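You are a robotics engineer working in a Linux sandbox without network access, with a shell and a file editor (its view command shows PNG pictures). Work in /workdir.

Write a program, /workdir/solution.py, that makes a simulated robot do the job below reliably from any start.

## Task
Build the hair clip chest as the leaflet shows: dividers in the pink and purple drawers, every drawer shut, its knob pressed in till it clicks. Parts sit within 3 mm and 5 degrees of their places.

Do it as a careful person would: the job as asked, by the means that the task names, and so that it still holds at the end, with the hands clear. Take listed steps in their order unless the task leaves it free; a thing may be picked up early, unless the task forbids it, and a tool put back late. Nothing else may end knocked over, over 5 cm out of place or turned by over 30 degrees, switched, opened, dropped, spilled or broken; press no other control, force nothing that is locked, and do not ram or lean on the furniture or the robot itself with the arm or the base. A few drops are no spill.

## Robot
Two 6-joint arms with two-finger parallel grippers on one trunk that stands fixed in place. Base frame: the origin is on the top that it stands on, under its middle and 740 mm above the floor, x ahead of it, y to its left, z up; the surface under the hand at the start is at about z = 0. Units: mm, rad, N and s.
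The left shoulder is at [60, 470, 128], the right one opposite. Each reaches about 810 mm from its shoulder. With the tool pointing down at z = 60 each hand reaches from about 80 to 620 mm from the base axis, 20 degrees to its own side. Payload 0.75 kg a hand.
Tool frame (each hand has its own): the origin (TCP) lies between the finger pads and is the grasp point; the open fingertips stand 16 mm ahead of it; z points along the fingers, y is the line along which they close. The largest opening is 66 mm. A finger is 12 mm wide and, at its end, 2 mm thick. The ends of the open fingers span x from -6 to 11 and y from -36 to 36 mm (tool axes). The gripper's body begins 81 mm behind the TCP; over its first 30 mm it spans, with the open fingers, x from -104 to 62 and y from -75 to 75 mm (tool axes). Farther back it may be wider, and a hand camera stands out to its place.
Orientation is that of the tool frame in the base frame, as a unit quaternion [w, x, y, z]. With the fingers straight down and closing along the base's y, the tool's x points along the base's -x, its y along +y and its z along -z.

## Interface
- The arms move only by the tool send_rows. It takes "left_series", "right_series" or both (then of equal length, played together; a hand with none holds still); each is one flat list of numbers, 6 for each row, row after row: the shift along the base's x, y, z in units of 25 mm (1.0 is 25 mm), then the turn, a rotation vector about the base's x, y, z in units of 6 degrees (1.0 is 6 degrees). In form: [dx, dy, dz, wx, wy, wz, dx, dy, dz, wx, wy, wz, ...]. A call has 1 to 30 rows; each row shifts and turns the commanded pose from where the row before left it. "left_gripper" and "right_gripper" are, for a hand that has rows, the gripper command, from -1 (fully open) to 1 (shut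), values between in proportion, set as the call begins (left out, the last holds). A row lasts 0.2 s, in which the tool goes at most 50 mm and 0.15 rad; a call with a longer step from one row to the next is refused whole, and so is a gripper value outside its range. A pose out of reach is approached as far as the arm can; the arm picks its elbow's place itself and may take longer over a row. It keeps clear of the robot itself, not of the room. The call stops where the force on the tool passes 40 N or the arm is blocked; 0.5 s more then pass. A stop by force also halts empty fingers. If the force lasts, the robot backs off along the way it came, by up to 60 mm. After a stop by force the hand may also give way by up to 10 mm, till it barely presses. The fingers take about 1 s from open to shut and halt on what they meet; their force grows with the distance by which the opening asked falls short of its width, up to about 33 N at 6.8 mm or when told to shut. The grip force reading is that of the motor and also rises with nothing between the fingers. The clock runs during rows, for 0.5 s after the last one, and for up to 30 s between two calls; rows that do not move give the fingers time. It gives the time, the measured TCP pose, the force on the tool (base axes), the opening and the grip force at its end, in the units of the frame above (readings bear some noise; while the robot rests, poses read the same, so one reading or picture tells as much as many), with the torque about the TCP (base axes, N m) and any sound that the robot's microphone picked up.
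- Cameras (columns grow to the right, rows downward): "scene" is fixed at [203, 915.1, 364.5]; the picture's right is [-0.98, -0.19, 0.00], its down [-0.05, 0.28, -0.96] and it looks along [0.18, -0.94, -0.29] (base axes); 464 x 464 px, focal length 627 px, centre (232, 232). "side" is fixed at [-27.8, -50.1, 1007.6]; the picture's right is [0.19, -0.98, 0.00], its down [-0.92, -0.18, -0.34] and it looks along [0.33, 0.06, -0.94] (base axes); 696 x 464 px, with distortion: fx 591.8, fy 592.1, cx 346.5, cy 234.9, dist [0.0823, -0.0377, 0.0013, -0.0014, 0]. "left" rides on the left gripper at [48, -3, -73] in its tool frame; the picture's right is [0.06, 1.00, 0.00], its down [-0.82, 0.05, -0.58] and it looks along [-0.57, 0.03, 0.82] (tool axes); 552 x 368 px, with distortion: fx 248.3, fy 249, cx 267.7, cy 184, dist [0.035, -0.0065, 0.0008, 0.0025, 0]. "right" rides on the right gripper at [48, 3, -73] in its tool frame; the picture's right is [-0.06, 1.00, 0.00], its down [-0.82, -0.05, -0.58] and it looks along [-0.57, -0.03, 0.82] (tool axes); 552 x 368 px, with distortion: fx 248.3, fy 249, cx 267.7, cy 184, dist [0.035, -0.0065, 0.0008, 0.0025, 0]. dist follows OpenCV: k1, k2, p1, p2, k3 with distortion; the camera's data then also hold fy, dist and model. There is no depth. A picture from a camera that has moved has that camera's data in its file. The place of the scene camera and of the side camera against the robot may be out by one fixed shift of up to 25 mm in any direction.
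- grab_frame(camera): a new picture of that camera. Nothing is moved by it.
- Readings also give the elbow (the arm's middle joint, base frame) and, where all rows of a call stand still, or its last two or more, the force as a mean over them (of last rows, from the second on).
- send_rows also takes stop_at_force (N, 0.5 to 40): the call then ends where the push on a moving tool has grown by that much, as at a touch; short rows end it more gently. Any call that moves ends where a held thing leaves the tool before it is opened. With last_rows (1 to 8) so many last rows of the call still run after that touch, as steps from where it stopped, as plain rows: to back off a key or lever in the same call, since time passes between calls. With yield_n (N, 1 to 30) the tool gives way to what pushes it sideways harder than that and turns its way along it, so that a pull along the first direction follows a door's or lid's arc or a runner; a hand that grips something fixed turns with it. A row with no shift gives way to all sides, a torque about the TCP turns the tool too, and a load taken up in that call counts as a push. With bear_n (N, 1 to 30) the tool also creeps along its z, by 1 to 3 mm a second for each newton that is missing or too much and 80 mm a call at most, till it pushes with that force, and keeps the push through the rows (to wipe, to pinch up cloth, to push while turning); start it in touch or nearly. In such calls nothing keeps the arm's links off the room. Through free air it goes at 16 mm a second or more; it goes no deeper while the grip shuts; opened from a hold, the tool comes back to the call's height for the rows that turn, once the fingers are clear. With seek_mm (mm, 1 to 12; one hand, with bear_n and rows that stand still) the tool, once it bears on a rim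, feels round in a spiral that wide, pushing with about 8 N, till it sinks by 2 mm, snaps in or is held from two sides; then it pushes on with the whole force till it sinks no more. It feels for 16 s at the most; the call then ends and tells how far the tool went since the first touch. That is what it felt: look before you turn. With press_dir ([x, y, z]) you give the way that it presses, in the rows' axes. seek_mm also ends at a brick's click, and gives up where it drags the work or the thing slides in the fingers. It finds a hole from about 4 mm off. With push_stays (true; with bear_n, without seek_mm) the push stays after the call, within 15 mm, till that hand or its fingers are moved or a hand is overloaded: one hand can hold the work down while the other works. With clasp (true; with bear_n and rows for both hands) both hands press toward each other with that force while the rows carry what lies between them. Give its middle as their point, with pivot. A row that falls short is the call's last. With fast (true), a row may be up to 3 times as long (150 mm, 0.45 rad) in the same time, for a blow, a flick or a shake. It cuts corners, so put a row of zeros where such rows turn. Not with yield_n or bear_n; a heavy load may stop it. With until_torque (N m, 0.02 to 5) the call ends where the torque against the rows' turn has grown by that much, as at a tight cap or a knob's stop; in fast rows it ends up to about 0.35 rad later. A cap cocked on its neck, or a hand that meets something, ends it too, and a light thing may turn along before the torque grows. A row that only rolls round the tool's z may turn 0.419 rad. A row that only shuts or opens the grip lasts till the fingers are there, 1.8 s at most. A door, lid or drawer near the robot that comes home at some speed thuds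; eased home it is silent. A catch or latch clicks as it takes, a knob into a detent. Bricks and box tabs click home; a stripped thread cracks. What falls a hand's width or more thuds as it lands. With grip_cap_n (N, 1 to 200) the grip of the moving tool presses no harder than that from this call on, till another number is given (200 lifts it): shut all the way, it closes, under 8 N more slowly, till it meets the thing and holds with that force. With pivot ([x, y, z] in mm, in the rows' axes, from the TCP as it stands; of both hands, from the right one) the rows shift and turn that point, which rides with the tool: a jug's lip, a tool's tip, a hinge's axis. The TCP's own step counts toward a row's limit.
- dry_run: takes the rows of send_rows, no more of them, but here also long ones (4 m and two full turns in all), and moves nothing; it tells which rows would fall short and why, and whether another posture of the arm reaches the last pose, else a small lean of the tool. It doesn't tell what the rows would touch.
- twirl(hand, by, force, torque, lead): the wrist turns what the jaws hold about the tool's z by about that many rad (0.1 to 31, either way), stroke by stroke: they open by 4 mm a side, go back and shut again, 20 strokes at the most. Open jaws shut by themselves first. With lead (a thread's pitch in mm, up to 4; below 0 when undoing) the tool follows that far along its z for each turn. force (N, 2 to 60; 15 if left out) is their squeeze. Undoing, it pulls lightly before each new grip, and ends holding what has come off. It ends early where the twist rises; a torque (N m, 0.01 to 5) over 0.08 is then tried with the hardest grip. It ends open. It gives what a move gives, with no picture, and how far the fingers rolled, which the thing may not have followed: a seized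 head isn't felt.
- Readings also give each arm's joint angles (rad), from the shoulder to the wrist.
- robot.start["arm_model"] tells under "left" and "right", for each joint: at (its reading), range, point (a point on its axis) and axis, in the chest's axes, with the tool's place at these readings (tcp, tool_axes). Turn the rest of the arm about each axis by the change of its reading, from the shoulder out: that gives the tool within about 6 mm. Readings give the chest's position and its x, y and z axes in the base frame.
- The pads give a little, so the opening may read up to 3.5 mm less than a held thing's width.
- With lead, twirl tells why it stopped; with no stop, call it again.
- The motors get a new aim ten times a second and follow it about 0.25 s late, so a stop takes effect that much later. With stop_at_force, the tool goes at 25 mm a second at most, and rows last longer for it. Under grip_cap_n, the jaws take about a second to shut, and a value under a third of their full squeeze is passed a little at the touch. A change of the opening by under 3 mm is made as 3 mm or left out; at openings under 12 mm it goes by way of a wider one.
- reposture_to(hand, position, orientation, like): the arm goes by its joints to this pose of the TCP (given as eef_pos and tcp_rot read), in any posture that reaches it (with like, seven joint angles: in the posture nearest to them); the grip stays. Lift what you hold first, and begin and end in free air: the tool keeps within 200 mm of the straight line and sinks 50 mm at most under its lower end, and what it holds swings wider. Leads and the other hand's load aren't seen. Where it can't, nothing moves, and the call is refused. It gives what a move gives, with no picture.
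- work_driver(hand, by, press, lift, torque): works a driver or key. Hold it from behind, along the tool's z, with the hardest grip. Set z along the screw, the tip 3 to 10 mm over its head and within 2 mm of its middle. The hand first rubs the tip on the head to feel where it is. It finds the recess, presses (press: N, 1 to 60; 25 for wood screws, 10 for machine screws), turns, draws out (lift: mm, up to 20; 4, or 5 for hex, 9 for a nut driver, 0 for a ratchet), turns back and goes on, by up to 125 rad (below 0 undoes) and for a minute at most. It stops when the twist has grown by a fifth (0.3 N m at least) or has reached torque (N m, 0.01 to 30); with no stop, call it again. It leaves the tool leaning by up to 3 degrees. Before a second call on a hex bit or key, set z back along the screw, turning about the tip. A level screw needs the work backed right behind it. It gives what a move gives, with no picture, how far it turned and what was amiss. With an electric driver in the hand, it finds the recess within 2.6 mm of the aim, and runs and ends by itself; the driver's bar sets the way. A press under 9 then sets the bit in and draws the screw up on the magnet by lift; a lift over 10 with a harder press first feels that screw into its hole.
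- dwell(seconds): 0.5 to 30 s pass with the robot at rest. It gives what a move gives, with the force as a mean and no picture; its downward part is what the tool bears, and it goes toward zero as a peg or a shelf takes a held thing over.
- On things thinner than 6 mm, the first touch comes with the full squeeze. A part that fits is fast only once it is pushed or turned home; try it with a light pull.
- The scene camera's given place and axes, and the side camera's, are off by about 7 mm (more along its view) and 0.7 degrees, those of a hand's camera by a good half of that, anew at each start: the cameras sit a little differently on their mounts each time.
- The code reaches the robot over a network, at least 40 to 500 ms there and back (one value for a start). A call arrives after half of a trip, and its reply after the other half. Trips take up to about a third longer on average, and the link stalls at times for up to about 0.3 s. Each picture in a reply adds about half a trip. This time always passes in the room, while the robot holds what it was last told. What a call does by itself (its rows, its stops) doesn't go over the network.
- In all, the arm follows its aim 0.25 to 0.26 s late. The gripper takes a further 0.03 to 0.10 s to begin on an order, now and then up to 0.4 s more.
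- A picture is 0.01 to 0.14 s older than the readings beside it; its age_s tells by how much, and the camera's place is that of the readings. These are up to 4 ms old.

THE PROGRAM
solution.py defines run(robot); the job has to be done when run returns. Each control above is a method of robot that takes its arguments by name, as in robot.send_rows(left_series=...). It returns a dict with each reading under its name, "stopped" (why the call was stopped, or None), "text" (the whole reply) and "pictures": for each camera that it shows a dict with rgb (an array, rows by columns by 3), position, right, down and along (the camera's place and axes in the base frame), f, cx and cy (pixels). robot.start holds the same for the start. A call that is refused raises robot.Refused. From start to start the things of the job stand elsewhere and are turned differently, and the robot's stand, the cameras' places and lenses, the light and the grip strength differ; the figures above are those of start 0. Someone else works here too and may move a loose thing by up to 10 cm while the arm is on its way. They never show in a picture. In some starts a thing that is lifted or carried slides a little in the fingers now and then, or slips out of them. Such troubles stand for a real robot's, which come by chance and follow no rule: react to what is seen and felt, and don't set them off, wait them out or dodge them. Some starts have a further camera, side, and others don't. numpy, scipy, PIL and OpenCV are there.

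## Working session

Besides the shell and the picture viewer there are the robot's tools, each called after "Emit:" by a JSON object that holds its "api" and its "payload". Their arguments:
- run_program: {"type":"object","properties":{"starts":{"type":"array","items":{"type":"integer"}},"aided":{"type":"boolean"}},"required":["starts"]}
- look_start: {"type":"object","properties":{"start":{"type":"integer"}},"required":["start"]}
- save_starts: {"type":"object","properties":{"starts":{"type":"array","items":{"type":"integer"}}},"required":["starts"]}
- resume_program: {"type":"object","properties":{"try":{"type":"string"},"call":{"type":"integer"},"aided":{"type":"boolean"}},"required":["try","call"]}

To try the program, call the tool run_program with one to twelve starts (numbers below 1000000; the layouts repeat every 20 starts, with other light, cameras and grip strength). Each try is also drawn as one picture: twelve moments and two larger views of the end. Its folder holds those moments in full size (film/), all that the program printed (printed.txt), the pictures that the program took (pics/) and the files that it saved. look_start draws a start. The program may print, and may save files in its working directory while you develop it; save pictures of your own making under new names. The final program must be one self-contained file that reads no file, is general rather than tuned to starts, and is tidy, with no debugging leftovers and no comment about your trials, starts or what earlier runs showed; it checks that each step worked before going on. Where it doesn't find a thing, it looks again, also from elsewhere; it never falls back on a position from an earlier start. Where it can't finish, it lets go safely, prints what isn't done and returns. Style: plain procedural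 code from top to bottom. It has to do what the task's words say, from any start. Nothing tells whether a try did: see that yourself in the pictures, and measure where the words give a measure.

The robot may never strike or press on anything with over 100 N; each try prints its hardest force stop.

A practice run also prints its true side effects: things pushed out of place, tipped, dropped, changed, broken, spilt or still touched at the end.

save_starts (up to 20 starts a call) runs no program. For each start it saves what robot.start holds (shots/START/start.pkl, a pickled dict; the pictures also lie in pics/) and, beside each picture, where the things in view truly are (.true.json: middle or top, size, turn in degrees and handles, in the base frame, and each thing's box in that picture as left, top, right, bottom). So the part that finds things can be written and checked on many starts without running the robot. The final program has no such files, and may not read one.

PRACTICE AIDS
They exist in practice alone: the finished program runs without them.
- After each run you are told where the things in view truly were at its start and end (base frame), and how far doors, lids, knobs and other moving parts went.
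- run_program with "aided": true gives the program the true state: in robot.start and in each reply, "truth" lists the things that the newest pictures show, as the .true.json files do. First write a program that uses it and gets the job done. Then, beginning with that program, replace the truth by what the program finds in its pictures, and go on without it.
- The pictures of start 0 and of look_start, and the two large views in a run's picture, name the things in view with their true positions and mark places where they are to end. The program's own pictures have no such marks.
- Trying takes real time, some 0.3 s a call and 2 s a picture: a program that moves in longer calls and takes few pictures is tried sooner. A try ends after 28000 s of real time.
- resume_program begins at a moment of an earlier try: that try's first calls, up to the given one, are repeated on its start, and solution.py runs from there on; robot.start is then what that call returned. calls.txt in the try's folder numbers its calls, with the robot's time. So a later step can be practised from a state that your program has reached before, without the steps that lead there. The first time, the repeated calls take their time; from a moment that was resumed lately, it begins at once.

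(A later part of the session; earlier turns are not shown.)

View /workdir/v/a.jpg

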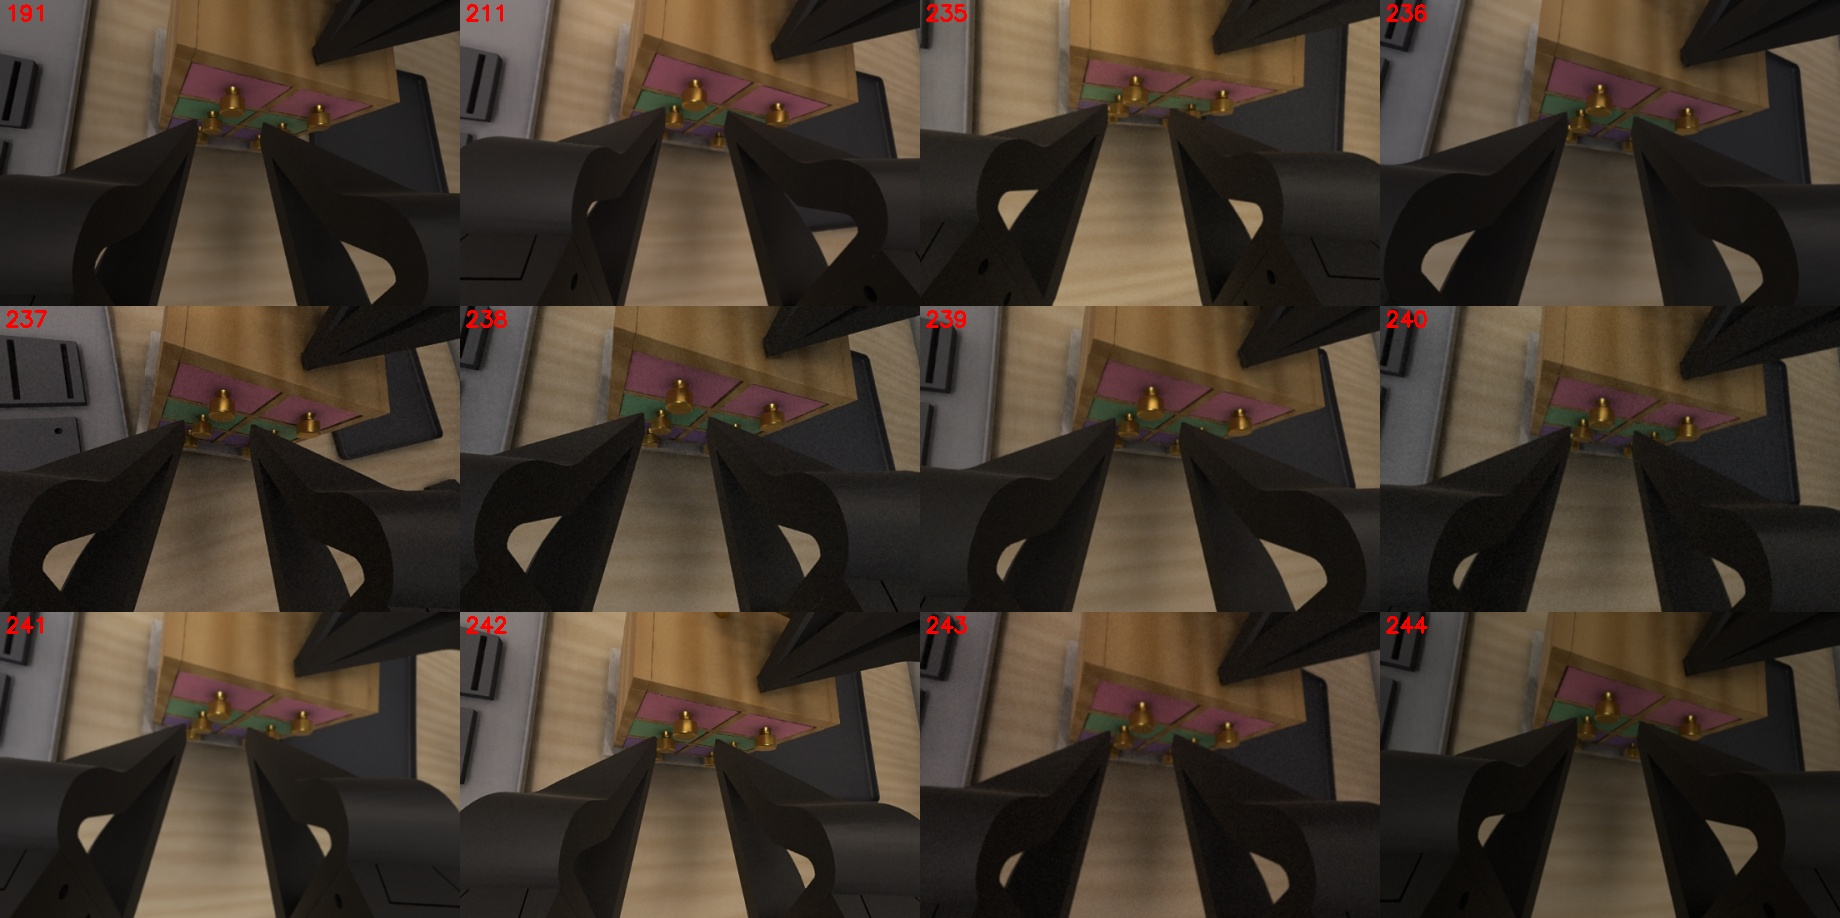

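View /workdir/v/b.jpg

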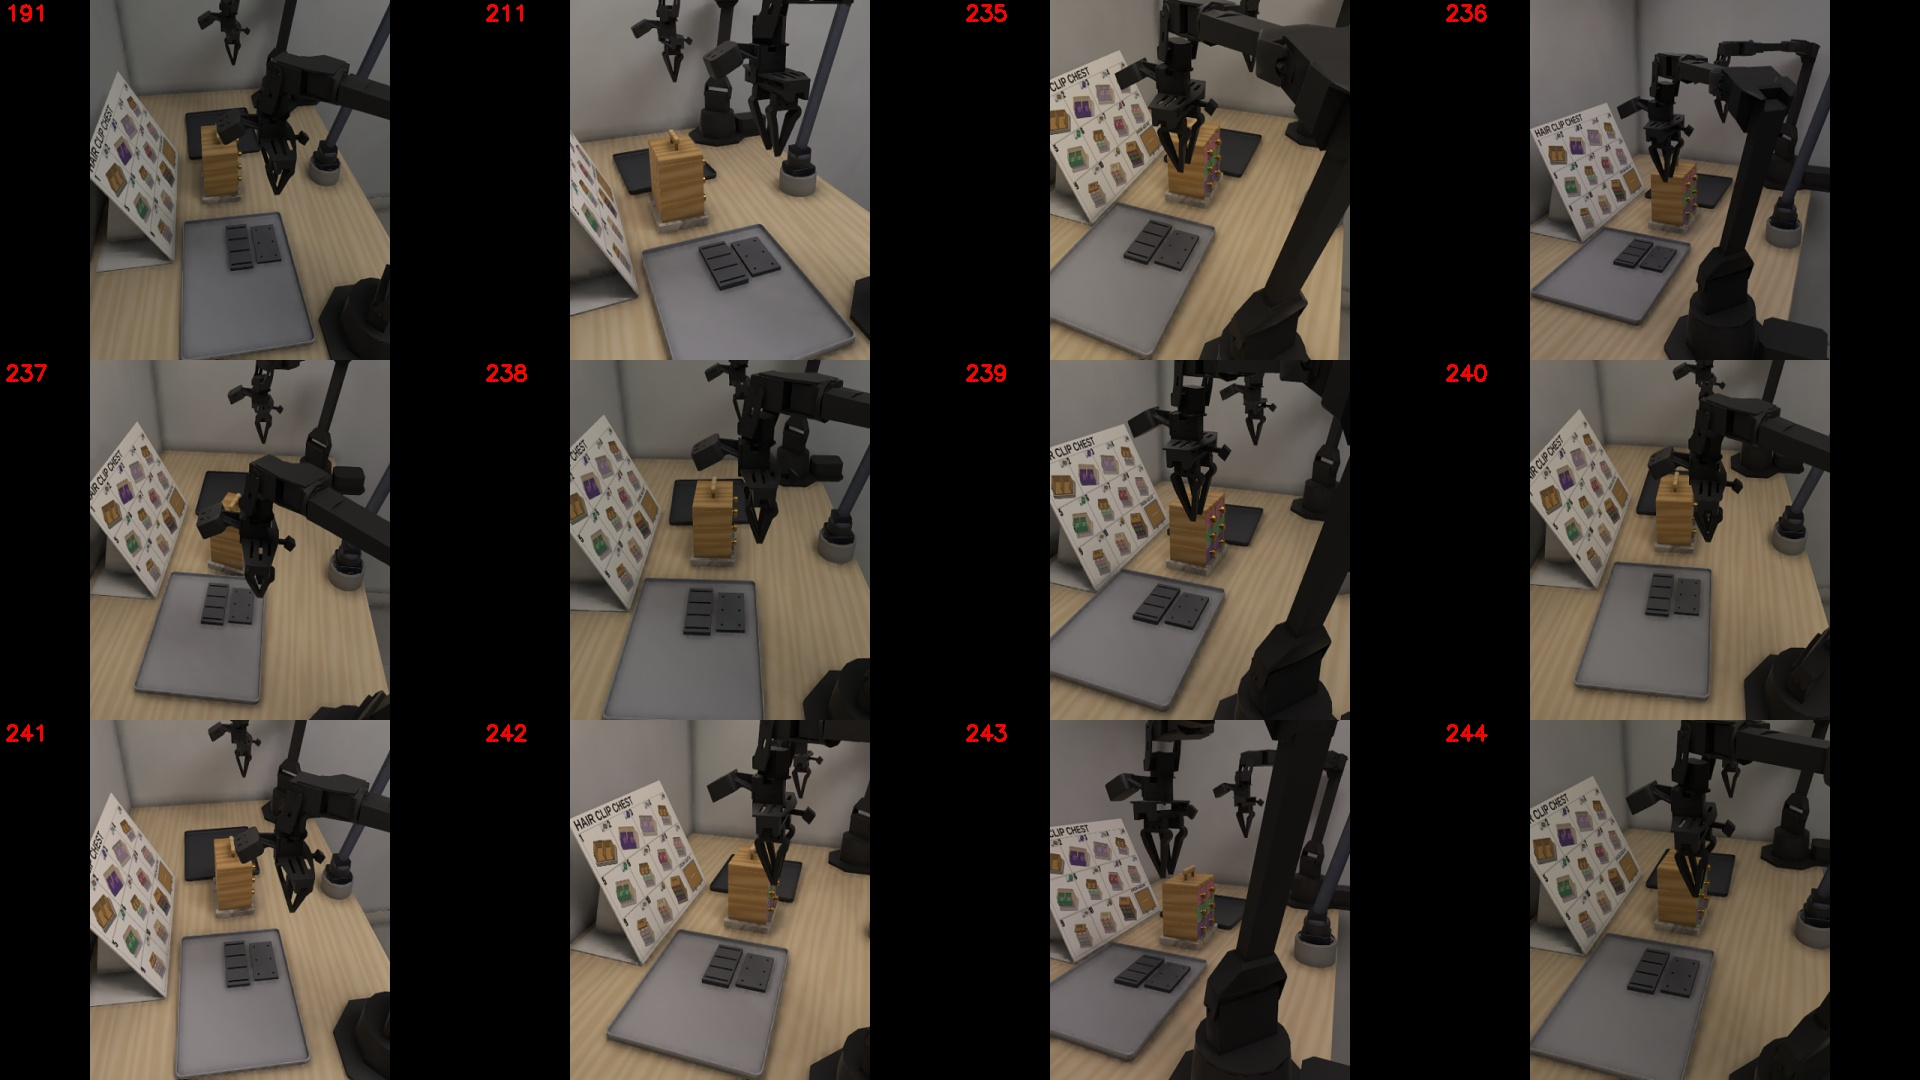

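Emit:
{"api": "run_program", "payload": {"starts": [245,246,247,248,249,250,251,252,253,254,255,256]}}

```text
start 245: the program ran to its end; ended at 1265 s after 694 calls; force stops 0; side effects: none; picture: runs/075_start245/film.png
truly, at the start (base frame, mm): clip chest base middle [362.0, 29.0, 32.0], turned -142.0 degrees; chest tier middle [307.0, 385.0, 27.0], turned -90.0 degrees; chest tier middle [439.0, 385.0, 27.0], turned -90.0 degrees; chest top middle [454.0, 228.0, 22.0], turned -90.0 degrees; purple chest drawer middle [434.0, -249.0, 21.0], turned -87.0 degrees; white drawer divider middle [366.0, 283.0, 19.0], turned 0.0 degrees; purple chest drawer middle [309.0, -170.0, 21.0], turned -87.0 degrees; white drawer divider middle [366.0, 248.0, 19.0], turned 0.0 degrees; green chest drawer middle [319.0, -342.0, 21.0], turned -87.0 degrees; green chest drawer middle [429.0, -163.0, 21.0], turned -87.0 degrees; pink chest drawer middle [314.0, -256.0, 21.0], turned -87.0 degrees; white drawer divider middle [366.0, 213.0, 19.0], turned 0.0 degrees; pink chest drawer middle [438.0, -335.0, 21.0], turned -87.0 degrees; white drawer divider middle [366.0, 178.0, 19.0], turned 0.0 degrees; drawer knob middle [275.0, 270.0, 16.0], turned 90.0 degrees; drawer knob middle [275.0, 230.0, 16.0], turned 90.0 degrees
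truly, at the end (base frame, mm): clip chest base middle [354.0, -3.0, 32.0], turned -90.0 degrees; chest tier middle [353.0, -4.0, 80.0], turned -90.0 degrees; chest tier middle [353.0, -3.0, 119.0], turned -91.0 degrees; chest top middle [353.0, -3.0, 153.0], turned -91.0 degrees; purple chest drawer middle [351.0, -35.0, 39.0], turned -91.0 degrees; white drawer divider middle [354.0, -35.0, 40.0], turned 89.0 degrees; purple chest drawer middle [352.0, 28.0, 39.0], turned -90.0 degrees; white drawer divider middle [354.0, -34.0, 118.0], turned -90.0 degrees; green chest drawer middle [351.0, -35.0, 78.0], turned -90.0 degrees; green chest drawer middle [351.0, 28.0, 78.0], turned -90.0 degrees; pink chest drawer middle [351.0, 29.0, 117.0], turned -90.0 degrees; white drawer divider middle [354.0, 28.0, 118.0], turned -90.0 degrees; pink chest drawer middle [351.0, -35.0, 117.0], turned -90.0 degrees; white drawer divider middle [355.0, 28.0, 40.0], turned 90.0 degrees; drawer knob middle [299.0, -34.0, 117.0], turned 90.0 degrees; drawer knob middle [299.0, -35.0, 78.0], turned 90.0 degrees

start 246: the program ran to its end; ended at 1453 s after 719 calls; force stops 0; side effects: none; picture: runs/075_start246/film.png
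truly, at the start (base frame, mm): clip chest base middle [395.0, 9.0, 32.0], turned -95.0 degrees; chest tier middle [307.0, 385.0, 27.0], turned -90.0 degrees; chest tier middle [439.0, 385.0, 27.0], turned -90.0 degrees; chest top middle [454.0, 228.0, 22.0], turned -90.0 degrees; purple chest drawer middle [431.0, -241.0, 21.0], turned -92.0 degrees; white drawer divider middle [366.0, 283.0, 19.0], turned 0.0 degrees; purple chest drawer middle [313.0, -152.0, 21.0], turned -92.0 degrees; white drawer divider middle [366.0, 248.0, 19.0], turned 0.0 degrees; green chest drawer middle [308.0, -324.0, 21.0], turned -92.0 degrees; green chest drawer middle [433.0, -155.0, 21.0], turned -92.0 degrees; pink chest drawer middle [311.0, -238.0, 21.0], turned -92.0 degrees; white drawer divider middle [366.0, 213.0, 19.0], turned 0.0 degrees; pink chest drawer middle [428.0, -327.0, 21.0], turned -92.0 degrees; white drawer divider middle [366.0, 178.0, 19.0], turned 0.0 degrees; drawer knob middle [275.0, 270.0, 16.0], turned 90.0 degrees; drawer knob middle [275.0, 230.0, 16.0], turned 90.0 degrees
truly, at the end (base frame, mm): clip chest base middle [347.0, 0.0, 32.0], turned -90.0 degrees; chest tier middle [348.0, 0.0, 80.0], turned -90.0 degrees; chest tier middle [347.0, 0.0, 119.0], turned -90.0 degrees; chest top middle [347.0, 0.0, 153.0], turned -90.0 degrees; purple chest drawer middle [345.0, -32.0, 39.0], turned -90.0 degrees; white drawer divider middle [348.0, -32.0, 118.0], turned 91.0 degrees; purple chest drawer middle [345.0, 31.0, 39.0], turned -90.0 degrees; white drawer divider middle [347.0, 32.0, 118.0], turned 91.0 degrees; green chest drawer middle [345.0, -31.0, 78.0], turned -90.0 degrees; green chest drawer middle [345.0, 32.0, 78.0], turned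 -90.0 degrees; pink chest drawer middle [345.0, 32.0, 117.0], turned -89.0 degrees; white drawer divider middle [348.0, -32.0, 40.0], turned -89.0 degrees; pink chest drawer middle [345.0, -31.0, 117.0], turned -89.0 degrees; white drawer divider middle [348.0, 31.0, 40.0], turned 90.0 degrees; drawer knob middle [293.0, -32.0, 117.0], turned 91.0 degrees; drawer knob middle [293.0, 32.0, 78.0], turned -90.0 degrees
Trouble: stopped in row 7 (right hand): the held thing left the tool; the commanded pose is now the measured one
Trouble: pink 1 is not where it was

start 247: the program ran to its end; ended at 1405 s after 730 calls; force stops 0; side effects: none; picture: runs/075_start247/film.png
truly, at the start (base frame, mm): clip chest base middle [382.0, 32.0, 32.0], turned -167.0 degrees; chest tier middle [307.0, 385.0, 27.0], turned -90.0 degrees; chest tier middle [439.0, 385.0, 27.0], turned -90.0 degrees; chest top middle [454.0, 228.0, 22.0], turned -90.0 degrees; purple chest drawer middle [421.0, -236.0, 21.0], turned -91.0 degrees; white drawer divider middle [366.0, 283.0, 19.0], turned 0.0 degrees; purple chest drawer middle [303.0, -148.0, 21.0], turned -91.0 degrees; white drawer divider middle [366.0, 248.0, 19.0], turned 0.0 degrees; green chest drawer middle [300.0, -320.0, 21.0], turned -91.0 degrees; green chest drawer middle [423.0, -150.0, 21.0], turned -91.0 degrees; pink chest drawer middle [301.0, -234.0, 21.0], turned -91.0 degrees; white drawer divider middle [366.0, 213.0, 19.0], turned 0.0 degrees; pink chest drawer middle [420.0, -322.0, 21.0], turned -91.0 degrees; white drawer divider middle [366.0, 178.0, 19.0], turned 0.0 degrees; drawer knob middle [275.0, 270.0, 16.0], turned 90.0 degrees; drawer knob middle [275.0, 230.0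, 16.0], turned 90.0 degrees
truly, at the end (base frame, mm): clip chest base middle [346.0, 5.0, 32.0], turned -90.0 degrees; chest tier middle [346.0, 6.0, 80.0], turned -90.0 degrees; chest tier middle [346.0, 5.0, 119.0], turned -91.0 degrees; chest top middle [346.0, 5.0, 153.0], turned -90.0 degrees; purple chest drawer middle [343.0, -26.0, 39.0], turned -90.0 degrees; white drawer divider middle [347.0, -25.0, 118.0], turned 89.0 degrees; purple chest drawer middle [344.0, 37.0, 39.0], turned -90.0 degrees; white drawer divider middle [347.0, 37.0, 118.0], turned 90.0 degrees; green chest drawer middle [344.0, -26.0, 78.0], turned -90.0 degrees; green chest drawer middle [344.0, 37.0, 78.0], turned -91.0 degrees; pink chest drawer middle [344.0, 37.0, 117.0], turned -90.0 degrees; white drawer divider middle [346.0, -26.0, 40.0], turned 90.0 degrees; pink chest drawer middle [344.0, -26.0, 117.0], turned -91.0 degrees; white drawer divider middle [346.0, 38.0, 40.0], turned -90.0 degrees; drawer knob middle [292.0, 38.0, 117.0], turned -90.0 degrees; drawer knob middle [292.0, -26.0, 78.0], turned 90.0 degrees
Trouble: stopped in row 7 (right hand): the held thing left the tool; the commanded pose is now the measured one
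Trouble: pink 1 has not gone in

start 248: the program ran to its end; ended at 1532 s after 666 calls; force stops 0; side effects: none; picture: runs/075_start248/film.png
truly, at the start (base frame, mm): clip chest base middle [419.0, 45.0, 32.0], turned -6.0 degrees; chest tier middle [307.0, 385.0, 27.0], turned -90.0 degrees; chest tier middle [439.0, 385.0, 27.0], turned -90.0 degrees; chest top middle [454.0, 228.0, 22.0], turned -90.0 degrees; purple chest drawer middle [430.0, -247.0, 21.0], turned -93.0 degrees; white drawer divider middle [366.0, 283.0, 19.0], turned 0.0 degrees; purple chest drawer middle [314.0, -155.0, 21.0], turned -93.0 degrees; white drawer divider middle [366.0, 248.0, 19.0], turned 0.0 degrees; green chest drawer middle [306.0, -327.0, 21.0], turned -93.0 degrees; green chest drawer middle [434.0, -161.0, 21.0], turned -93.0 degrees; pink chest drawer middle [310.0, -241.0, 21.0], turned -93.0 degrees; white drawer divider middle [366.0, 213.0, 19.0], turned 0.0 degrees; pink chest drawer middle [426.0, -333.0, 21.0], turned -93.0 degrees; white drawer divider middle [366.0, 178.0, 19.0], turned 0.0 degrees; drawer knob middle [275.0, 270.0, 16.0], turned 90.0 degrees; drawer knob middle [275.0, 230.0, 16.0], turned 90.0 degrees
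truly, at the end (base frame, mm): clip chest base middle [352.0, -2.0, 32.0], turned -93.0 degrees; chest tier middle [352.0, -2.0, 80.0], turned -93.0 degrees; chest tier middle [352.0, -2.0, 119.0], turned -93.0 degrees; chest top middle [352.0, -2.0, 153.0], turned -93.0 degrees; purple chest drawer middle [348.0, -34.0, 39.0], turned -93.0 degrees; purple chest drawer middle [352.0, 30.0, 39.0], turned -93.0 degrees; green chest drawer middle [348.0, -33.0, 78.0], turned -93.0 degrees; green chest drawer middle [352.0, 30.0, 78.0], turned -93.0 degrees; pink chest drawer middle [351.0, 29.0, 117.0], turned -93.0 degrees; white drawer divider middle [351.0, -33.0, 40.0], turned -93.0 degrees; pink chest drawer middle [348.0, -33.0, 117.0], turned -93.0 degrees; white drawer divider middle [354.0, 30.0, 40.0], turned 87.0 degrees; drawer knob middle [296.0, -31.0, 117.0], turned -93.0 degrees; drawer knob middle [296.0, -31.0, 78.0], turned -93.0 degrees; drawer knob middle [297.0, -31.0, 39.0], turned -93.0 degrees; drawer knob middle [299.0, 32.0, 117.0], turned 87.0 degrees

start 249: the program ran to its end; ended at 1469 s after 704 calls; force stops 0; side effects: none; picture: runs/075_start249/film.png
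truly, at the start (base frame, mm): clip chest base middle [369.0, 22.0, 32.0], turned 36.0 degrees; chest tier middle [306.0, 405.0, 27.0], turned -1.0 degrees; chest tier middle [439.0, 385.0, 27.0], turned -90.0 degrees; chest top middle [454.0, 228.0, 22.0], turned -90.0 degrees; purple chest drawer middle [422.0, -247.0, 21.0], turned -85.0 degrees; white drawer divider middle [366.0, 283.0, 19.0], turned 0.0 degrees; purple chest drawer middle [295.0, -171.0, 21.0], turned -85.0 degrees; white drawer divider middle [366.0, 248.0, 19.0], turned 0.0 degrees; green chest drawer middle [309.0, -343.0, 21.0], turned -85.0 degrees; green chest drawer middle [414.0, -161.0, 21.0], turned -85.0 degrees; pink chest drawer middle [302.0, -257.0, 21.0], turned -85.0 degrees; white drawer divider middle [366.0, 213.0, 19.0], turned 0.0 degrees; pink chest drawer middle [429.0, -333.0, 21.0], turned -85.0 degrees; white drawer divider middle [366.0, 178.0, 19.0], turned 0.0 degrees; drawer knob middle [322.0, 314.0, 12.0], turned 32.0 degrees; drawer knob middle [289.0, 320.0, 12.0], turned 68.0 degrees
truly, at the end (base frame, mm): clip chest base middle [338.0, -3.0, 32.0], turned -90.0 degrees; chest tier middle [338.0, -3.0, 80.0], turned -89.0 degrees; chest tier middle [338.0, -2.0, 119.0], turned -89.0 degrees; chest top middle [338.0, -2.0, 153.0], turned -89.0 degrees; purple chest drawer middle [336.0, -34.0, 39.0], turned -89.0 degrees; white drawer divider middle [339.0, -34.0, 118.0], turned 91.0 degrees; purple chest drawer middle [335.0, 29.0, 39.0], turned -89.0 degrees; white drawer divider middle [338.0, 29.0, 118.0], turned -89.0 degrees; green chest drawer middle [336.0, -34.0, 78.0], turned -89.0 degrees; green chest drawer middle [335.0, 29.0, 78.0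], turned -89.0 degrees; pink chest drawer middle [336.0, 29.0, 117.0], turned -89.0 degrees; white drawer divider middle [338.0, -35.0, 40.0], turned 91.0 degrees; pink chest drawer middle [336.0, -34.0, 117.0], turned -89.0 degrees; white drawer divider middle [338.0, 28.0, 40.0], turned -89.0 degrees; drawer knob middle [284.0, 29.0, 117.0], turned 91.0 degrees; drawer knob middle [284.0, -35.0, 39.0], turned 91.0 degrees

start 250: the program ran to its end; ended at 1587 s after 756 calls; force stops 0; side effects: none; picture: runs/075_start250/film.png
truly, at the start (base frame, mm): clip chest base middle [390.0, -69.0, 32.0], turned -167.0 degrees; chest tier middle [307.0, 285.0, 27.0], turned -90.0 degrees; chest tier middle [439.0, 285.0, 27.0], turned -90.0 degrees; chest top middle [454.0, 128.0, 22.0], turned -90.0 degrees; purple chest drawer middle [439.0, -347.0, 21.0], turned -90.0 degrees; white drawer divider middle [366.0, 183.0, 19.0], turned 0.0 degrees; purple chest drawer middle [319.0, -260.0, 21.0], turned -90.0 degrees; white drawer divider middle [366.0, 148.0, 19.0], turned 0.0 degrees; green chest drawer middle [318.0, -432.0, 21.0], turned -90.0 degrees; green chest drawer middle [439.0, -261.0, 21.0], turned -90.0 degrees; pink chest drawer middle [319.0, -346.0, 21.0], turned -90.0 degrees; white drawer divider middle [366.0, 113.0, 19.0], turned 0.0 degrees; pink chest drawer middle [438.0, -433.0, 21.0], turned -90.0 degrees; white drawer divider middle [366.0, 78.0, 19.0], turned 0.0 degrees; drawer knob middle [275.0, 170.0, 16.0], turned 90.0 degrees; drawer knob middle [275.0, 130.0, 16.0], turned 90.0 degrees
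truly, at the end (base frame, mm): clip chest base middle [340.0, -53.0, 32.0], turned -105.0 degrees; chest tier middle [340.0, -53.0, 80.0], turned -105.0 degrees; chest tier middle [340.0, -53.0, 119.0], turned -105.0 degrees; chest top middle [339.0, -54.0, 153.0], turned -105.0 degrees; purple chest drawer middle [329.0, -82.0, 39.0], turned -105.0 degrees; white drawer divider middle [332.0, -84.0, 118.0], turned 75.0 degrees; purple chest drawer middle [345.0, -21.0, 39.0], turned -105.0 degrees; white drawer divider middle [348.0, -23.0, 118.0], turned 75.0 degrees; green chest drawer middle [329.0, -82.0, 78.0], turned -105.0 degrees; green chest drawer middle [346.0, -22.0, 78.0], turned -105.0 degrees; pink chest drawer middle [346.0, -22.0, 117.0], turned -105.0 degrees; white drawer divider middle [349.0, -22.0, 40.0], turned 74.0 degrees; pink chest drawer middle [329.0, -83.0, 117.0], turned -105.0 degrees; white drawer divider middle [332.0, -82.0, 40.0], turned 75.0 degrees; drawer knob middle [295.0, -9.0, 117.0], turned -105.0 degrees; drawer knob middle [279.0, -69.0, 78.0], turned 75.0 degrees
Trouble: divider 2 can't be lined up

start 251: the program ran to its end; ended at 1265 s after 670 calls; force stops 0; side effects: none; picture: runs/075_start251/film.png
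truly, at the start (base frame, mm): clip chest base middle [338.0, 28.0, 32.0], turned -96.0 degrees; chest tier middle [257.0, 385.0, 27.0], turned -90.0 degrees; chest tier middle [389.0, 385.0, 27.0], turned -90.0 degrees; chest top middle [404.0, 228.0, 22.0], turned -90.0 degrees; purple chest drawer middle [381.0, -268.0, 21.0], turned -87.0 degrees; white drawer divider middle [316.0, 283.0, 19.0], turned 0.0 degrees; purple chest drawer middle [256.0, -188.0, 21.0], turned -87.0 degrees; white drawer divider middle [316.0, 248.0, 19.0], turned 0.0 degrees; green chest drawer middle [266.0, -360.0, 21.0], turned -87.0 degrees; green chest drawer middle [376.0, -182.0, 21.0], turned -87.0 degrees; pink chest drawer middle [261.0, -274.0, 21.0], turned -87.0 degrees; white drawer divider middle [316.0, 213.0, 19.0], turned 0.0 degrees; pink chest drawer middle [385.0, -353.0, 21.0], turned -87.0 degrees; white drawer divider middle [316.0, 178.0, 19.0], turned 0.0 degrees; drawer knob middle [225.0, 270.0, 16.0], turned 90.0 degrees; drawer knob middle [225.0, 230.0, 16.0], turned 90.0 degrees
truly, at the end (base frame, mm): clip chest base middle [342.0, -7.0, 32.0], turned -91.0 degrees; chest tier middle [342.0, -6.0, 80.0], turned -91.0 degrees; chest tier middle [343.0, -6.0, 119.0], turned -91.0 degrees; chest top middle [343.0, -6.0, 153.0], turned -91.0 degrees; purple chest drawer middle [339.0, -39.0, 39.0], turned -91.0 degrees; white drawer divider middle [343.0, 25.0, 40.0], turned -91.0 degrees; purple chest drawer middle [340.0, 25.0, 39.0], turned -91.0 degrees; white drawer divider middle [343.0, -38.0, 40.0], turned 89.0 degrees; green chest drawer middle [340.0, -38.0, 78.0], turned -91.0 degrees; green chest drawer middle [341.0, 25.0, 78.0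], turned -91.0 degrees; pink chest drawer middle [341.0, 26.0, 117.0], turned -91.0 degrees; pink chest drawer middle [340.0, -37.0, 117.0], turned -91.0 degrees; drawer knob middle [289.0, 26.0, 117.0], turned 89.0 degrees; drawer knob middle [289.0, 26.0, 78.0], turned 89.0 degrees; drawer knob middle [288.0, 26.0, 39.0], turned 89.0 degrees; drawer knob middle [288.0, -36.0, 117.0], turned 89.0 degrees

start 252: the program ran to its end; ended at 1282 s after 683 calls; force stops 0; side effects: none; picture: runs/075_start252/film.png
truly, at the start (base frame, mm): clip chest base middle [410.0, 34.0, 32.0], turned -172.0 degrees; chest tier middle [307.0, 385.0, 27.0], turned -90.0 degrees; chest tier middle [439.0, 385.0, 27.0], turned -90.0 degrees; chest top middle [454.0, 228.0, 22.0], turned -90.0 degrees; purple chest drawer middle [423.0, -250.0, 21.0], turned -89.0 degrees; white drawer divider middle [366.0, 283.0, 19.0], turned 0.0 degrees; purple chest drawer middle [302.0, -166.0, 21.0], turned -89.0 degrees; white drawer divider middle [366.0, 248.0, 19.0], turned 0.0 degrees; green chest drawer middle [304.0, -338.0, 21.0], turned -89.0 degrees; green chest drawer middle [422.0, -164.0, 21.0], turned -89.0 degrees; pink chest drawer middle [303.0, -252.0, 21.0], turned -89.0 degrees; white drawer divider middle [366.0, 213.0, 19.0], turned 0.0 degrees; pink chest drawer middle [424.0, -336.0, 21.0], turned -89.0 degrees; white drawer divider middle [366.0, 178.0, 19.0], turned 0.0 degrees; drawer knob middle [275.0, 270.0, 16.0], turned 90.0 degrees; drawer knob middle [275.0, 230.0, 16.0], turned 90.0 degrees
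truly, at the end (base frame, mm): clip chest base middle [355.0, 0.0, 32.0], turned -90.0 degrees; chest tier middle [355.0, 0.0, 80.0], turned -90.0 degrees; chest tier middle [355.0, 0.0, 119.0], turned -90.0 degrees; chest top middle [355.0, 1.0, 153.0], turned -90.0 degrees; purple chest drawer middle [353.0, -32.0, 39.0], turned -90.0 degrees; white drawer divider middle [356.0, -31.0, 118.0], turned -90.0 degrees; purple chest drawer middle [352.0, 32.0, 39.0], turned -90.0 degrees; white drawer divider middle [356.0, 32.0, 118.0], turned -90.0 degrees; green chest drawer middle [353.0, -31.0, 78.0], turned -90.0 degrees; green chest drawer middle [353.0, 32.0, 78.0], turned -90.0 degrees; pink chest drawer middle [353.0, 32.0, 117.0], turned -90.0 degrees; white drawer divider middle [356.0, -32.0, 40.0], turned -90.0 degrees; pink chest drawer middle [353.0, -31.0, 117.0], turned -90.0 degrees; white drawer divider middle [355.0, 32.0, 40.0], turned 90.0 degrees; drawer knob middle [301.0, -31.0, 117.0], turned 90.0 degrees; drawer knob middle [301.0, -31.0, 78.0], turned 90.0 degrees
Trouble: tier 2 is not where it was

start 253: the program ran to its end; ended at 1399 s after 736 calls; force stops 0; side effects: none; picture: runs/075_start253/film.png
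truly, at the start (base frame, mm): clip chest base middle [372.0, 16.0, 32.0], turned 148.0 degrees; chest tier middle [307.0, 385.0, 27.0], turned -90.0 degrees; chest tier middle [439.0, 385.0, 27.0], turned -90.0 degrees; chest top middle [454.0, 228.0, 22.0], turned -90.0 degrees; purple chest drawer middle [423.0, -262.0, 21.0], turned -91.0 degrees; white drawer divider middle [366.0, 283.0, 19.0], turned 0.0 degrees; purple chest drawer middle [305.0, -173.0, 21.0], turned -91.0 degrees; white drawer divider middle [366.0, 248.0, 19.0], turned 0.0 degrees; green chest drawer middle [301.0, -345.0, 21.0], turned -91.0 degrees; green chest drawer middle [425.0, -176.0, 21.0], turned -91.0 degrees; pink chest drawer middle [303.0, -259.0, 21.0], turned -91.0 degrees; white drawer divider middle [366.0, 213.0, 19.0], turned 0.0 degrees; pink chest drawer middle [421.0, -348.0, 21.0], turned -91.0 degrees; white drawer divider middle [366.0, 178.0, 19.0], turned 0.0 degrees; drawer knob middle [275.0, 270.0, 16.0], turned 90.0 degrees; drawer knob middle [275.0, 230.0, 16.0], turned 90.0 degrees
truly, at the end (base frame, mm): clip chest base middle [345.0, 0.0, 32.0], turned -89.0 degrees; chest tier middle [346.0, 0.0, 80.0], turned -89.0 degrees; chest tier middle [346.0, 0.0, 119.0], turned -89.0 degrees; chest top middle [346.0, 0.0, 153.0], turned -89.0 degrees; purple chest drawer middle [343.0, -32.0, 39.0], turned -90.0 degrees; white drawer divider middle [348.0, -31.0, 118.0], turned -89.0 degrees; purple chest drawer middle [342.0, 31.0, 39.0], turned -89.0 degrees; white drawer divider middle [345.0, 31.0, 40.0], turned 91.0 degrees; green chest drawer middle [343.0, -32.0, 78.0], turned -89.0 degrees; green chest drawer middle [343.0, 31.0, 78.0],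 turned -89.0 degrees; pink chest drawer middle [343.0, 32.0, 117.0], turned -89.0 degrees; white drawer divider middle [346.0, 32.0, 118.0], turned -89.0 degrees; pink chest drawer middle [344.0, -31.0, 117.0], turned -89.0 degrees; white drawer divider middle [346.0, -33.0, 40.0], turned 90.0 degrees; drawer knob middle [293.0, -32.0, 117.0], turned 91.0 degrees; drawer knob middle [292.0, -32.0, 78.0], turned -89.0 degrees

start 254: the program ran to its end; ended at 1453 s after 749 calls; force stops 0; side effects: none; picture: runs/075_start254/film.png
truly, at the start (base frame, mm): clip chest base middle [371.0, 3.0, 32.0], turned 179.0 degrees; chest tier middle [307.0, 335.0, 27.0], turned -90.0 degrees; chest tier middle [439.0, 335.0, 27.0], turned -90.0 degrees; chest top middle [454.0, 178.0, 22.0], turned -90.0 degrees; purple chest drawer middle [437.0, -298.0, 21.0], turned -91.0 degrees; white drawer divider middle [366.0, 233.0, 19.0], turned 0.0 degrees; purple chest drawer middle [318.0, -211.0, 21.0], turned -91.0 degrees; white drawer divider middle [366.0, 198.0, 19.0], turned 0.0 degrees; green chest drawer middle [316.0, -383.0, 21.0], turned -91.0 degrees; green chest drawer middle [438.0, -212.0, 21.0], turned -91.0 degrees; pink chest drawer middle [317.0, -297.0, 21.0], turned -91.0 degrees; white drawer divider middle [366.0, 163.0, 19.0], turned 0.0 degrees; pink chest drawer middle [436.0, -384.0, 21.0], turned -91.0 degrees; white drawer divider middle [366.0, 128.0, 19.0], turned 0.0 degrees; drawer knob middle [275.0, 220.0, 16.0], turned 90.0 degrees; drawer knob middle [275.0, 180.0, 16.0], turned 90.0 degrees
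truly, at the end (base frame, mm): clip chest base middle [342.0, -2.0, 32.0], turned -91.0 degrees; chest tier middle [342.0, -2.0, 80.0], turned -91.0 degrees; chest tier middle [342.0, -2.0, 119.0], turned -91.0 degrees; chest top middle [341.0, -2.0, 153.0], turned -91.0 degrees; purple chest drawer middle [339.0, -34.0, 39.0], turned -91.0 degrees; white drawer divider middle [342.0, -33.0, 118.0], turned 89.0 degrees; purple chest drawer middle [340.0, 30.0, 39.0], turned -90.0 degrees; white drawer divider middle [342.0, -34.0, 40.0], turned -91.0 degrees; green chest drawer middle [339.0, -33.0, 78.0], turned -91.0 degrees; green chest drawer middle [340.0, 30.0, 78.0], turned -91.0 degrees; pink chest drawer middle [340.0, 30.0, 117.0], turned -91.0 degrees; white drawer divider middle [343.0, 30.0, 118.0], turned -91.0 degrees; pink chest drawer middle [339.0, -33.0, 117.0], turned -91.0 degrees; white drawer divider middle [343.0, 29.0, 40.0], turned 89.0 degrees; drawer knob middle [288.0, 31.0, 117.0], turned 89.0 degrees; drawer knob middle [288.0, 31.0, 78.0], turned 89.0 degrees
Trouble: green 2 is not where it was
Trouble: stopped in row 7 (right hand): the held thing left the tool; the commanded pose is now the measured one

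start 255: the program ran to its end; ended at 1489 s after 709 calls; force stops 0; side effects: none; picture: runs/075_start255/film.png
truly, at the start (base frame, mm): clip chest base middle [375.0, 14.0, 32.0], turned -23.0 degrees; chest tier middle [307.0, 385.0, 27.0], turned -90.0 degrees; chest tier middle [439.0, 385.0, 27.0], turned -90.0 degrees; chest top middle [454.0, 228.0, 22.0], turned -90.0 degrees; purple chest drawer middle [426.0, -235.0, 21.0], turned -91.0 degrees; white drawer divider middle [366.0, 283.0, 19.0], turned 0.0 degrees; purple chest drawer middle [307.0, -147.0, 21.0], turned -91.0 degrees; white drawer divider middle [366.0, 248.0, 19.0], turned 0.0 degrees; green chest drawer middle [304.0, -319.0, 21.0], turned -91.0 degrees; green chest drawer middle [427.0, -149.0, 21.0], turned -91.0 degrees; pink chest drawer middle [306.0, -233.0, 21.0], turned -91.0 degrees; white drawer divider middle [366.0, 213.0, 19.0], turned 0.0 degrees; pink chest drawer middle [424.0, -321.0, 21.0], turned -91.0 degrees; white drawer divider middle [366.0, 178.0, 19.0], turned 0.0 degrees; drawer knob middle [275.0, 270.0, 16.0], turned 90.0 degrees; drawer knob middle [275.0, 230.0, 16.0], turned 90.0 degrees
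truly, at the end (base frame, mm): clip chest base middle [345.0, 4.0, 32.0], turned -89.0 degrees; chest tier middle [345.0, 4.0, 80.0], turned -89.0 degrees; chest tier middle [345.0, 4.0, 119.0], turned -89.0 degrees; chest top middle [345.0, 5.0, 153.0], turned -89.0 degrees; purple chest drawer middle [343.0, -28.0, 39.0], turned -89.0 degrees; purple chest drawer middle [342.0, 36.0, 39.0], turned -89.0 degrees; green chest drawer middle [343.0, -27.0, 78.0], turned -89.0 degrees; green chest drawer middle [342.0, 36.0, 78.0], turned -89.0 degrees; pink chest drawer middle [342.0, 36.0, 117.0], turned -89.0 degrees; white drawer divider middle [347.0, -28.0, 40.0], turned -89.0 degrees; pink chest drawer middle [342.0, -27.0, 117.0], turned -89.0 degrees; white drawer divider middle [345.0, 36.0, 40.0], turned -89.0 degrees; drawer knob middle [274.0, 273.0, 16.0], turned 90.0 degrees; drawer knob middle [274.0, 233.0, 16.0], turned 90.0 degrees; drawer knob middle [291.0, -28.0, 39.0], turned 91.0 degrees; drawer knob middle [195.0, 10.0, 6.0], turned -171.0 degrees
Trouble: stopped in row 5 (right hand): the held thing left the tool; the commanded pose is now the measured one
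Trouble: knob 3 is out of reach
Trouble: knob 3 is out of reach
Trouble: knob 3 is out of reach
Trouble: knob 3 is out of reach
Trouble: knob 3 is out of reach
Not done: knobs

start 256: the program ran to its end; ended at 1518 s after 730 calls; force stops 0; side effects: none; picture: runs/075_start256/film.png
truly, at the start (base frame, mm): clip chest base middle [407.0, 51.0, 32.0], turned -2.0 degrees; chest tier middle [307.0, 385.0, 27.0], turned -90.0 degrees; chest tier middle [439.0, 385.0, 27.0], turned -90.0 degrees; chest top middle [454.0, 228.0, 22.0], turned -90.0 degrees; purple chest drawer middle [432.0, -260.0, 21.0], turned -91.0 degrees; white drawer divider middle [366.0, 283.0, 19.0], turned 0.0 degrees; purple chest drawer middle [313.0, -173.0, 21.0], turned -91.0 degrees; white drawer divider middle [366.0, 248.0, 19.0], turned 0.0 degrees; green chest drawer middle [311.0, -345.0, 21.0], turned -91.0 degrees; green chest drawer middle [433.0, -174.0, 21.0], turned -91.0 degrees; pink chest drawer middle [312.0, -259.0, 21.0], turned -91.0 degrees; white drawer divider middle [366.0, 213.0, 19.0], turned 0.0 degrees; pink chest drawer middle [431.0, -346.0, 21.0], turned -91.0 degrees; white drawer divider middle [366.0, 178.0, 19.0], turned 0.0 degrees; drawer knob middle [275.0, 270.0, 16.0], turned 90.0 degrees; drawer knob middle [275.0, 230.0, 16.0], turned 90.0 degrees
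truly, at the end (base frame, mm): clip chest base middle [339.0, -1.0, 32.0], turned -90.0 degrees; chest tier middle [340.0, -1.0, 80.0], turned -90.0 degrees; chest tier middle [340.0, -1.0, 119.0], turned -90.0 degrees; chest top middle [340.0, -1.0, 153.0], turned -90.0 degrees; purple chest drawer middle [337.0, -32.0, 39.0], turned -90.0 degrees; white drawer divider middle [340.0, -33.0, 118.0], turned 90.0 degrees; purple chest drawer middle [337.0, 31.0, 39.0], turned -90.0 degrees; white drawer divider middle [341.0, 31.0, 118.0], turned 90.0 degrees; green chest drawer middle [337.0, -32.0, 78.0], turned -90.0 degrees; green chest drawer middle [337.0, 31.0, 78.0], turned -90.0 degrees; pink chest drawer middle [338.0, 31.0, 117.0], turned -90.0 degrees; white drawer divider middle [340.0, -32.0, 40.0], turned 90.0 degrees; pink chest drawer middle [338.0, -32.0, 117.0], turned -90.0 degrees; white drawer divider middle [340.0, 30.0, 40.0], turned -90.0 degrees; drawer knob middle [286.0, -32.0, 117.0], turned -90.0 degrees; drawer knob middle [285.0, -32.0, 78.0], turned 90.0 degrees
Trouble: stopped in row 6 (left hand): the held thing left the tool; the commanded pose is now the measured one
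Trouble: pink 1 is not where it was
```

```bash
cd /workdir && ls runs/075_start255/pics | tail -32 | tr '\n' ' '; grep -n "" runs/075_start255/calls.txt | sed -n '560,709p' | grep -i "grab\|stop\|sound" | cut -c1-110 | tail -30; sed -n 212,330p src/f_hands.py
```

```text
656_left.json 656_left.png 657_left.json 657_left.png 660_left.json 660_left.png 666_left.json 666_left.png 667_left.json 667_left.png 670_left.json 670_left.png 690_left.json 690_left.png 692_left.json 692_left.png 700_right.json 700_right.png 710_left.json 710_left.png 718_right.json 718_right.png 727_left.json 727_left.png 736_right.json 736_right.png 745_left.json 745_left.png 753_right.json 753_right.png 762_left.json 762_left.png 563:563 1145.9 s grab_frame
568:568 1160.6 s grab_frame
571:571 1171.4 s grab_frame
574:574 1175.8 s grab_frame
581:581 1193.0 s grab_frame
583:583 1195.6 s grab_frame
594:594 1212.5 s grab_frame
599:599 1226.8 s grab_frame
601:601 1231.6 s grab_frame
602:602 1232.0 s grab_frame
605:605 1236.4 s grab_frame
611:611 1247.5 s grab_frame
612:612 1248.0 s grab_frame
615:615 1252.6 s grab_frame
634:634 1305.7 s grab_frame
636:636 1309.8 s grab_frame
644:644 1327.4 s grab_frame
653:653 1351.9 s grab_frame
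661:661 1369.7 s grab_frame
670:670 1394.2 s grab_frame
678:678 1412.0 s grab_frame
687:687 1436.2 s grab_frame
695:695 1454.0 s grab_frame
704:704 1478.2 s grab_frame
def choose_grasp(hands, name, options, *places):
    """The hand and the grasp that take a part to the places most easily, if need be by another of its like sides."""
    kind, choices = parts[name]["kind"], [(np.inf, None, None, shift())]
    slant = 0.25 if kind == "knob" else 0.35
    for side in LIKE_SIDES.get(kind, [shift()]):
        T = where(name) @ side
        roomy = [(G, cost) for G, cost in options if abs((T @ G)[2, 1]) < slant and not cramped(T @ G, name)]
        turned = kind == "top" and abs(wrap(heading(T) - heading(places[0]))) > 90
        for hand in hands:
            reached = [(G, cost) for G, cost in roomy if solve(hand, T @ G @ shift(z=-65)) is not None]
            if reached:
                G, cost = easiest(hand, reached, T, *places)
                choices.append((cost + turned, hand, G, side))
    _, hand, G, side = min(choices, key=lambda choice: choice[0])
    respin(name, side)
    return hand, G


def take_hold(hand, name, G):
    """Enters a part as held: the pads centre it and square it, and leave the rest as it stood."""
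    parts[name].update(origin=where(name), grasp=G, racked=False)
    G = nudge(G, step_to(G, inverse(where(name)) @ tool(hand)) * (1, 0, 1, 0, 1, 0))
    A = adjoint(G @ pose(PAD))
    put(name, inverse(G), A @ sigmas(np.array([1.0, 0.5, 1.0]), np.array([2.0, 2.0, 1.5])) @ A.T, hand=hand)


def choose_rest(view, name):
    """Tells rests apart that look alike from above: a knob level or on its collar, a drawer facing this way or that."""
    T = where(name)
    if parts[name]["kind"] == "knob":
        middle, turns, margin = shift(z=14), [spin(unit(np.cross(Z, T[2, :3])), -25 if T[2, 2] > 0.2 else 25)], 1
    else:
        middle, turns, margin = shift(z=DRAWER_HEIGHT / 2), [spin(axis, 180) for axis in (X, Y, Z)], 6
    best, merit = shift(), merit_of(measure(view, name, play(name, 1))) + margin
    for side in [middle @ turn @ inverse(middle) for turn in turns]:
        respin(name, side)
        other = merit_of(measure(view, name, play(name, 1)))
        log('  rest', merit, other)
        respin(name, inverse(side))
        if other > merit:
            best, merit = side, other
    respin(name, best)


def rake(robot, hand, goal):
    """Where a finger has landed on a rack, draws the knob between the open fingers sideways till both can sink.

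    Returns how far they stay short of the grasp.
    """
    racks = np.mean([part["origin"][:3, 3] for part in parts.values()
                     if part["kind"] in ("divider", "knob") and "origin" in part], axis=0)
    away = 17 if (goal[:3, 3] - racks) @ goal[:3, 1] > 0 else -17
    lightly = shift(z=tool(hand)[2, 3] - goal[2, 3] - 1)
    for aside in (goal @ shift(y=away), goal @ shift(y=-away)):
        press(robot, hand, goal, lightly @ goal, lightly @ aside, aside)
        goal, miss = aside, settle(robot, hand, aside, 1.2, PAD)
        log('  raked', step_to(tool(hand), goal))
        if miss < 4:
            break
    return miss


def pick(robot, hand, name, G, width, opening):
    """Looks at the part twice on the way in, grips it, checks the grip and lifts it, unless it is the base."""
    make_way(robot, hand, where(name)[:3, 3])
    travel(robot, hand, where(name) @ G @ shift(z=-65))
    set_grip(robot, hand, 66)
    lying = parts[name]["kind"] == "knob" and not parts[name]["racked"]
    if lying:
        choose_rest(look(robot, hand), name)
    must_see(robot, hand, name)
    set_grip(robot, hand, opening)
    move(robot, hand, where(name) @ G @ shift(z=-26), pace=12)
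    must_see(robot, hand, name)
    goal = where(name) @ G
    arms[hand].update(way_out=[goal @ shift(z=-40)], gripped=width)
    move(robot, hand, goal @ shift(z=-20), goal, pace=7)
    miss = settle(robot, hand, goal, 0.9, PAD)
    log('  pick miss', name, step_to(tool(hand), goal) * [1, 1, 1, 57, 57, 57])
    if miss > 4 and lying and goal[2, 2] < -0.9:
        miss = rake(robot, hand, goal)
    if miss > 4.5:
        move(robot, hand, arms[hand]["way_out"].pop(), pace=8)
        raise Blocked("something is in the way of " + name)
    set_grip(robot, hand, 0)
    if not grip_holds(hand):
        set_grip(robot, hand, opening)
        raise Trouble("the grip on " + name + " failed")
    take_hold(hand, name, G)
    arms[hand]["way_out"] = []
    if name != "base":
        move(robot, hand, shift(z=25) @ tool(hand), pace=6)


def spare_place(kind):
    """A free place before the chest where a drawer can stand or a knob can lie."""
    rest = shift(z=7.5) @ spin(Y, -90) @ spin(Z, 180) if kind == "knob" else shift()
    places = [where("base") @ shift(x, -150) @ rest for x in (0, -50, 50)]
    return min(places, key=lambda place: clashes(place[None, :3, 3], 25))


def spare_drawer_grips():
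    """Ways to take a drawer however it rests: by its front wall, across its width at either end, or across its height."""
    grips = [(G, 6, 26) for G, _ in grasps((0, -44, 27), (0, 180), (0, 20, -20))]
    for side in (1, -1):
        for way in (1, -1):
            leans = way * np.array((35, 45, 55, 0, 90, 125, 135, 145, 180))
            grips += [(G, 6, 26) for G, _ in grasps((8 * side, -44, 27), (90 - 90 * side * way,), leans[:3])]
            grips += [(G, 56, 66) for G, _ in grasps((0, -34 * side, 17), (90 * side * way,), leans)]
        grips += [(spin(Y, 90 * side) @ G, 34, 56) for G, _ in grasps((-17 * side, -42, 14), (90, -90), (0, 25, -25))]
    return grips


def plan_regrasp(name):
    """The first of the few easy moves that bring a drawer upright to the spare place: its hand, grip and place."""
    spot = spare_place(parts[name]["kind"])
    rests = [shift()] + TIPPED_RESTS + [rest @ spin(Z, 180) for rest in TIPPED_RESTS[:2]]
    places = [spot @ spin(Z, turn) @ rest for rest in rests for turn in range(0, 360, 45)]
    ways = [(hand, grip) for hand in arms for grip in spare_drawer_grips()]
```

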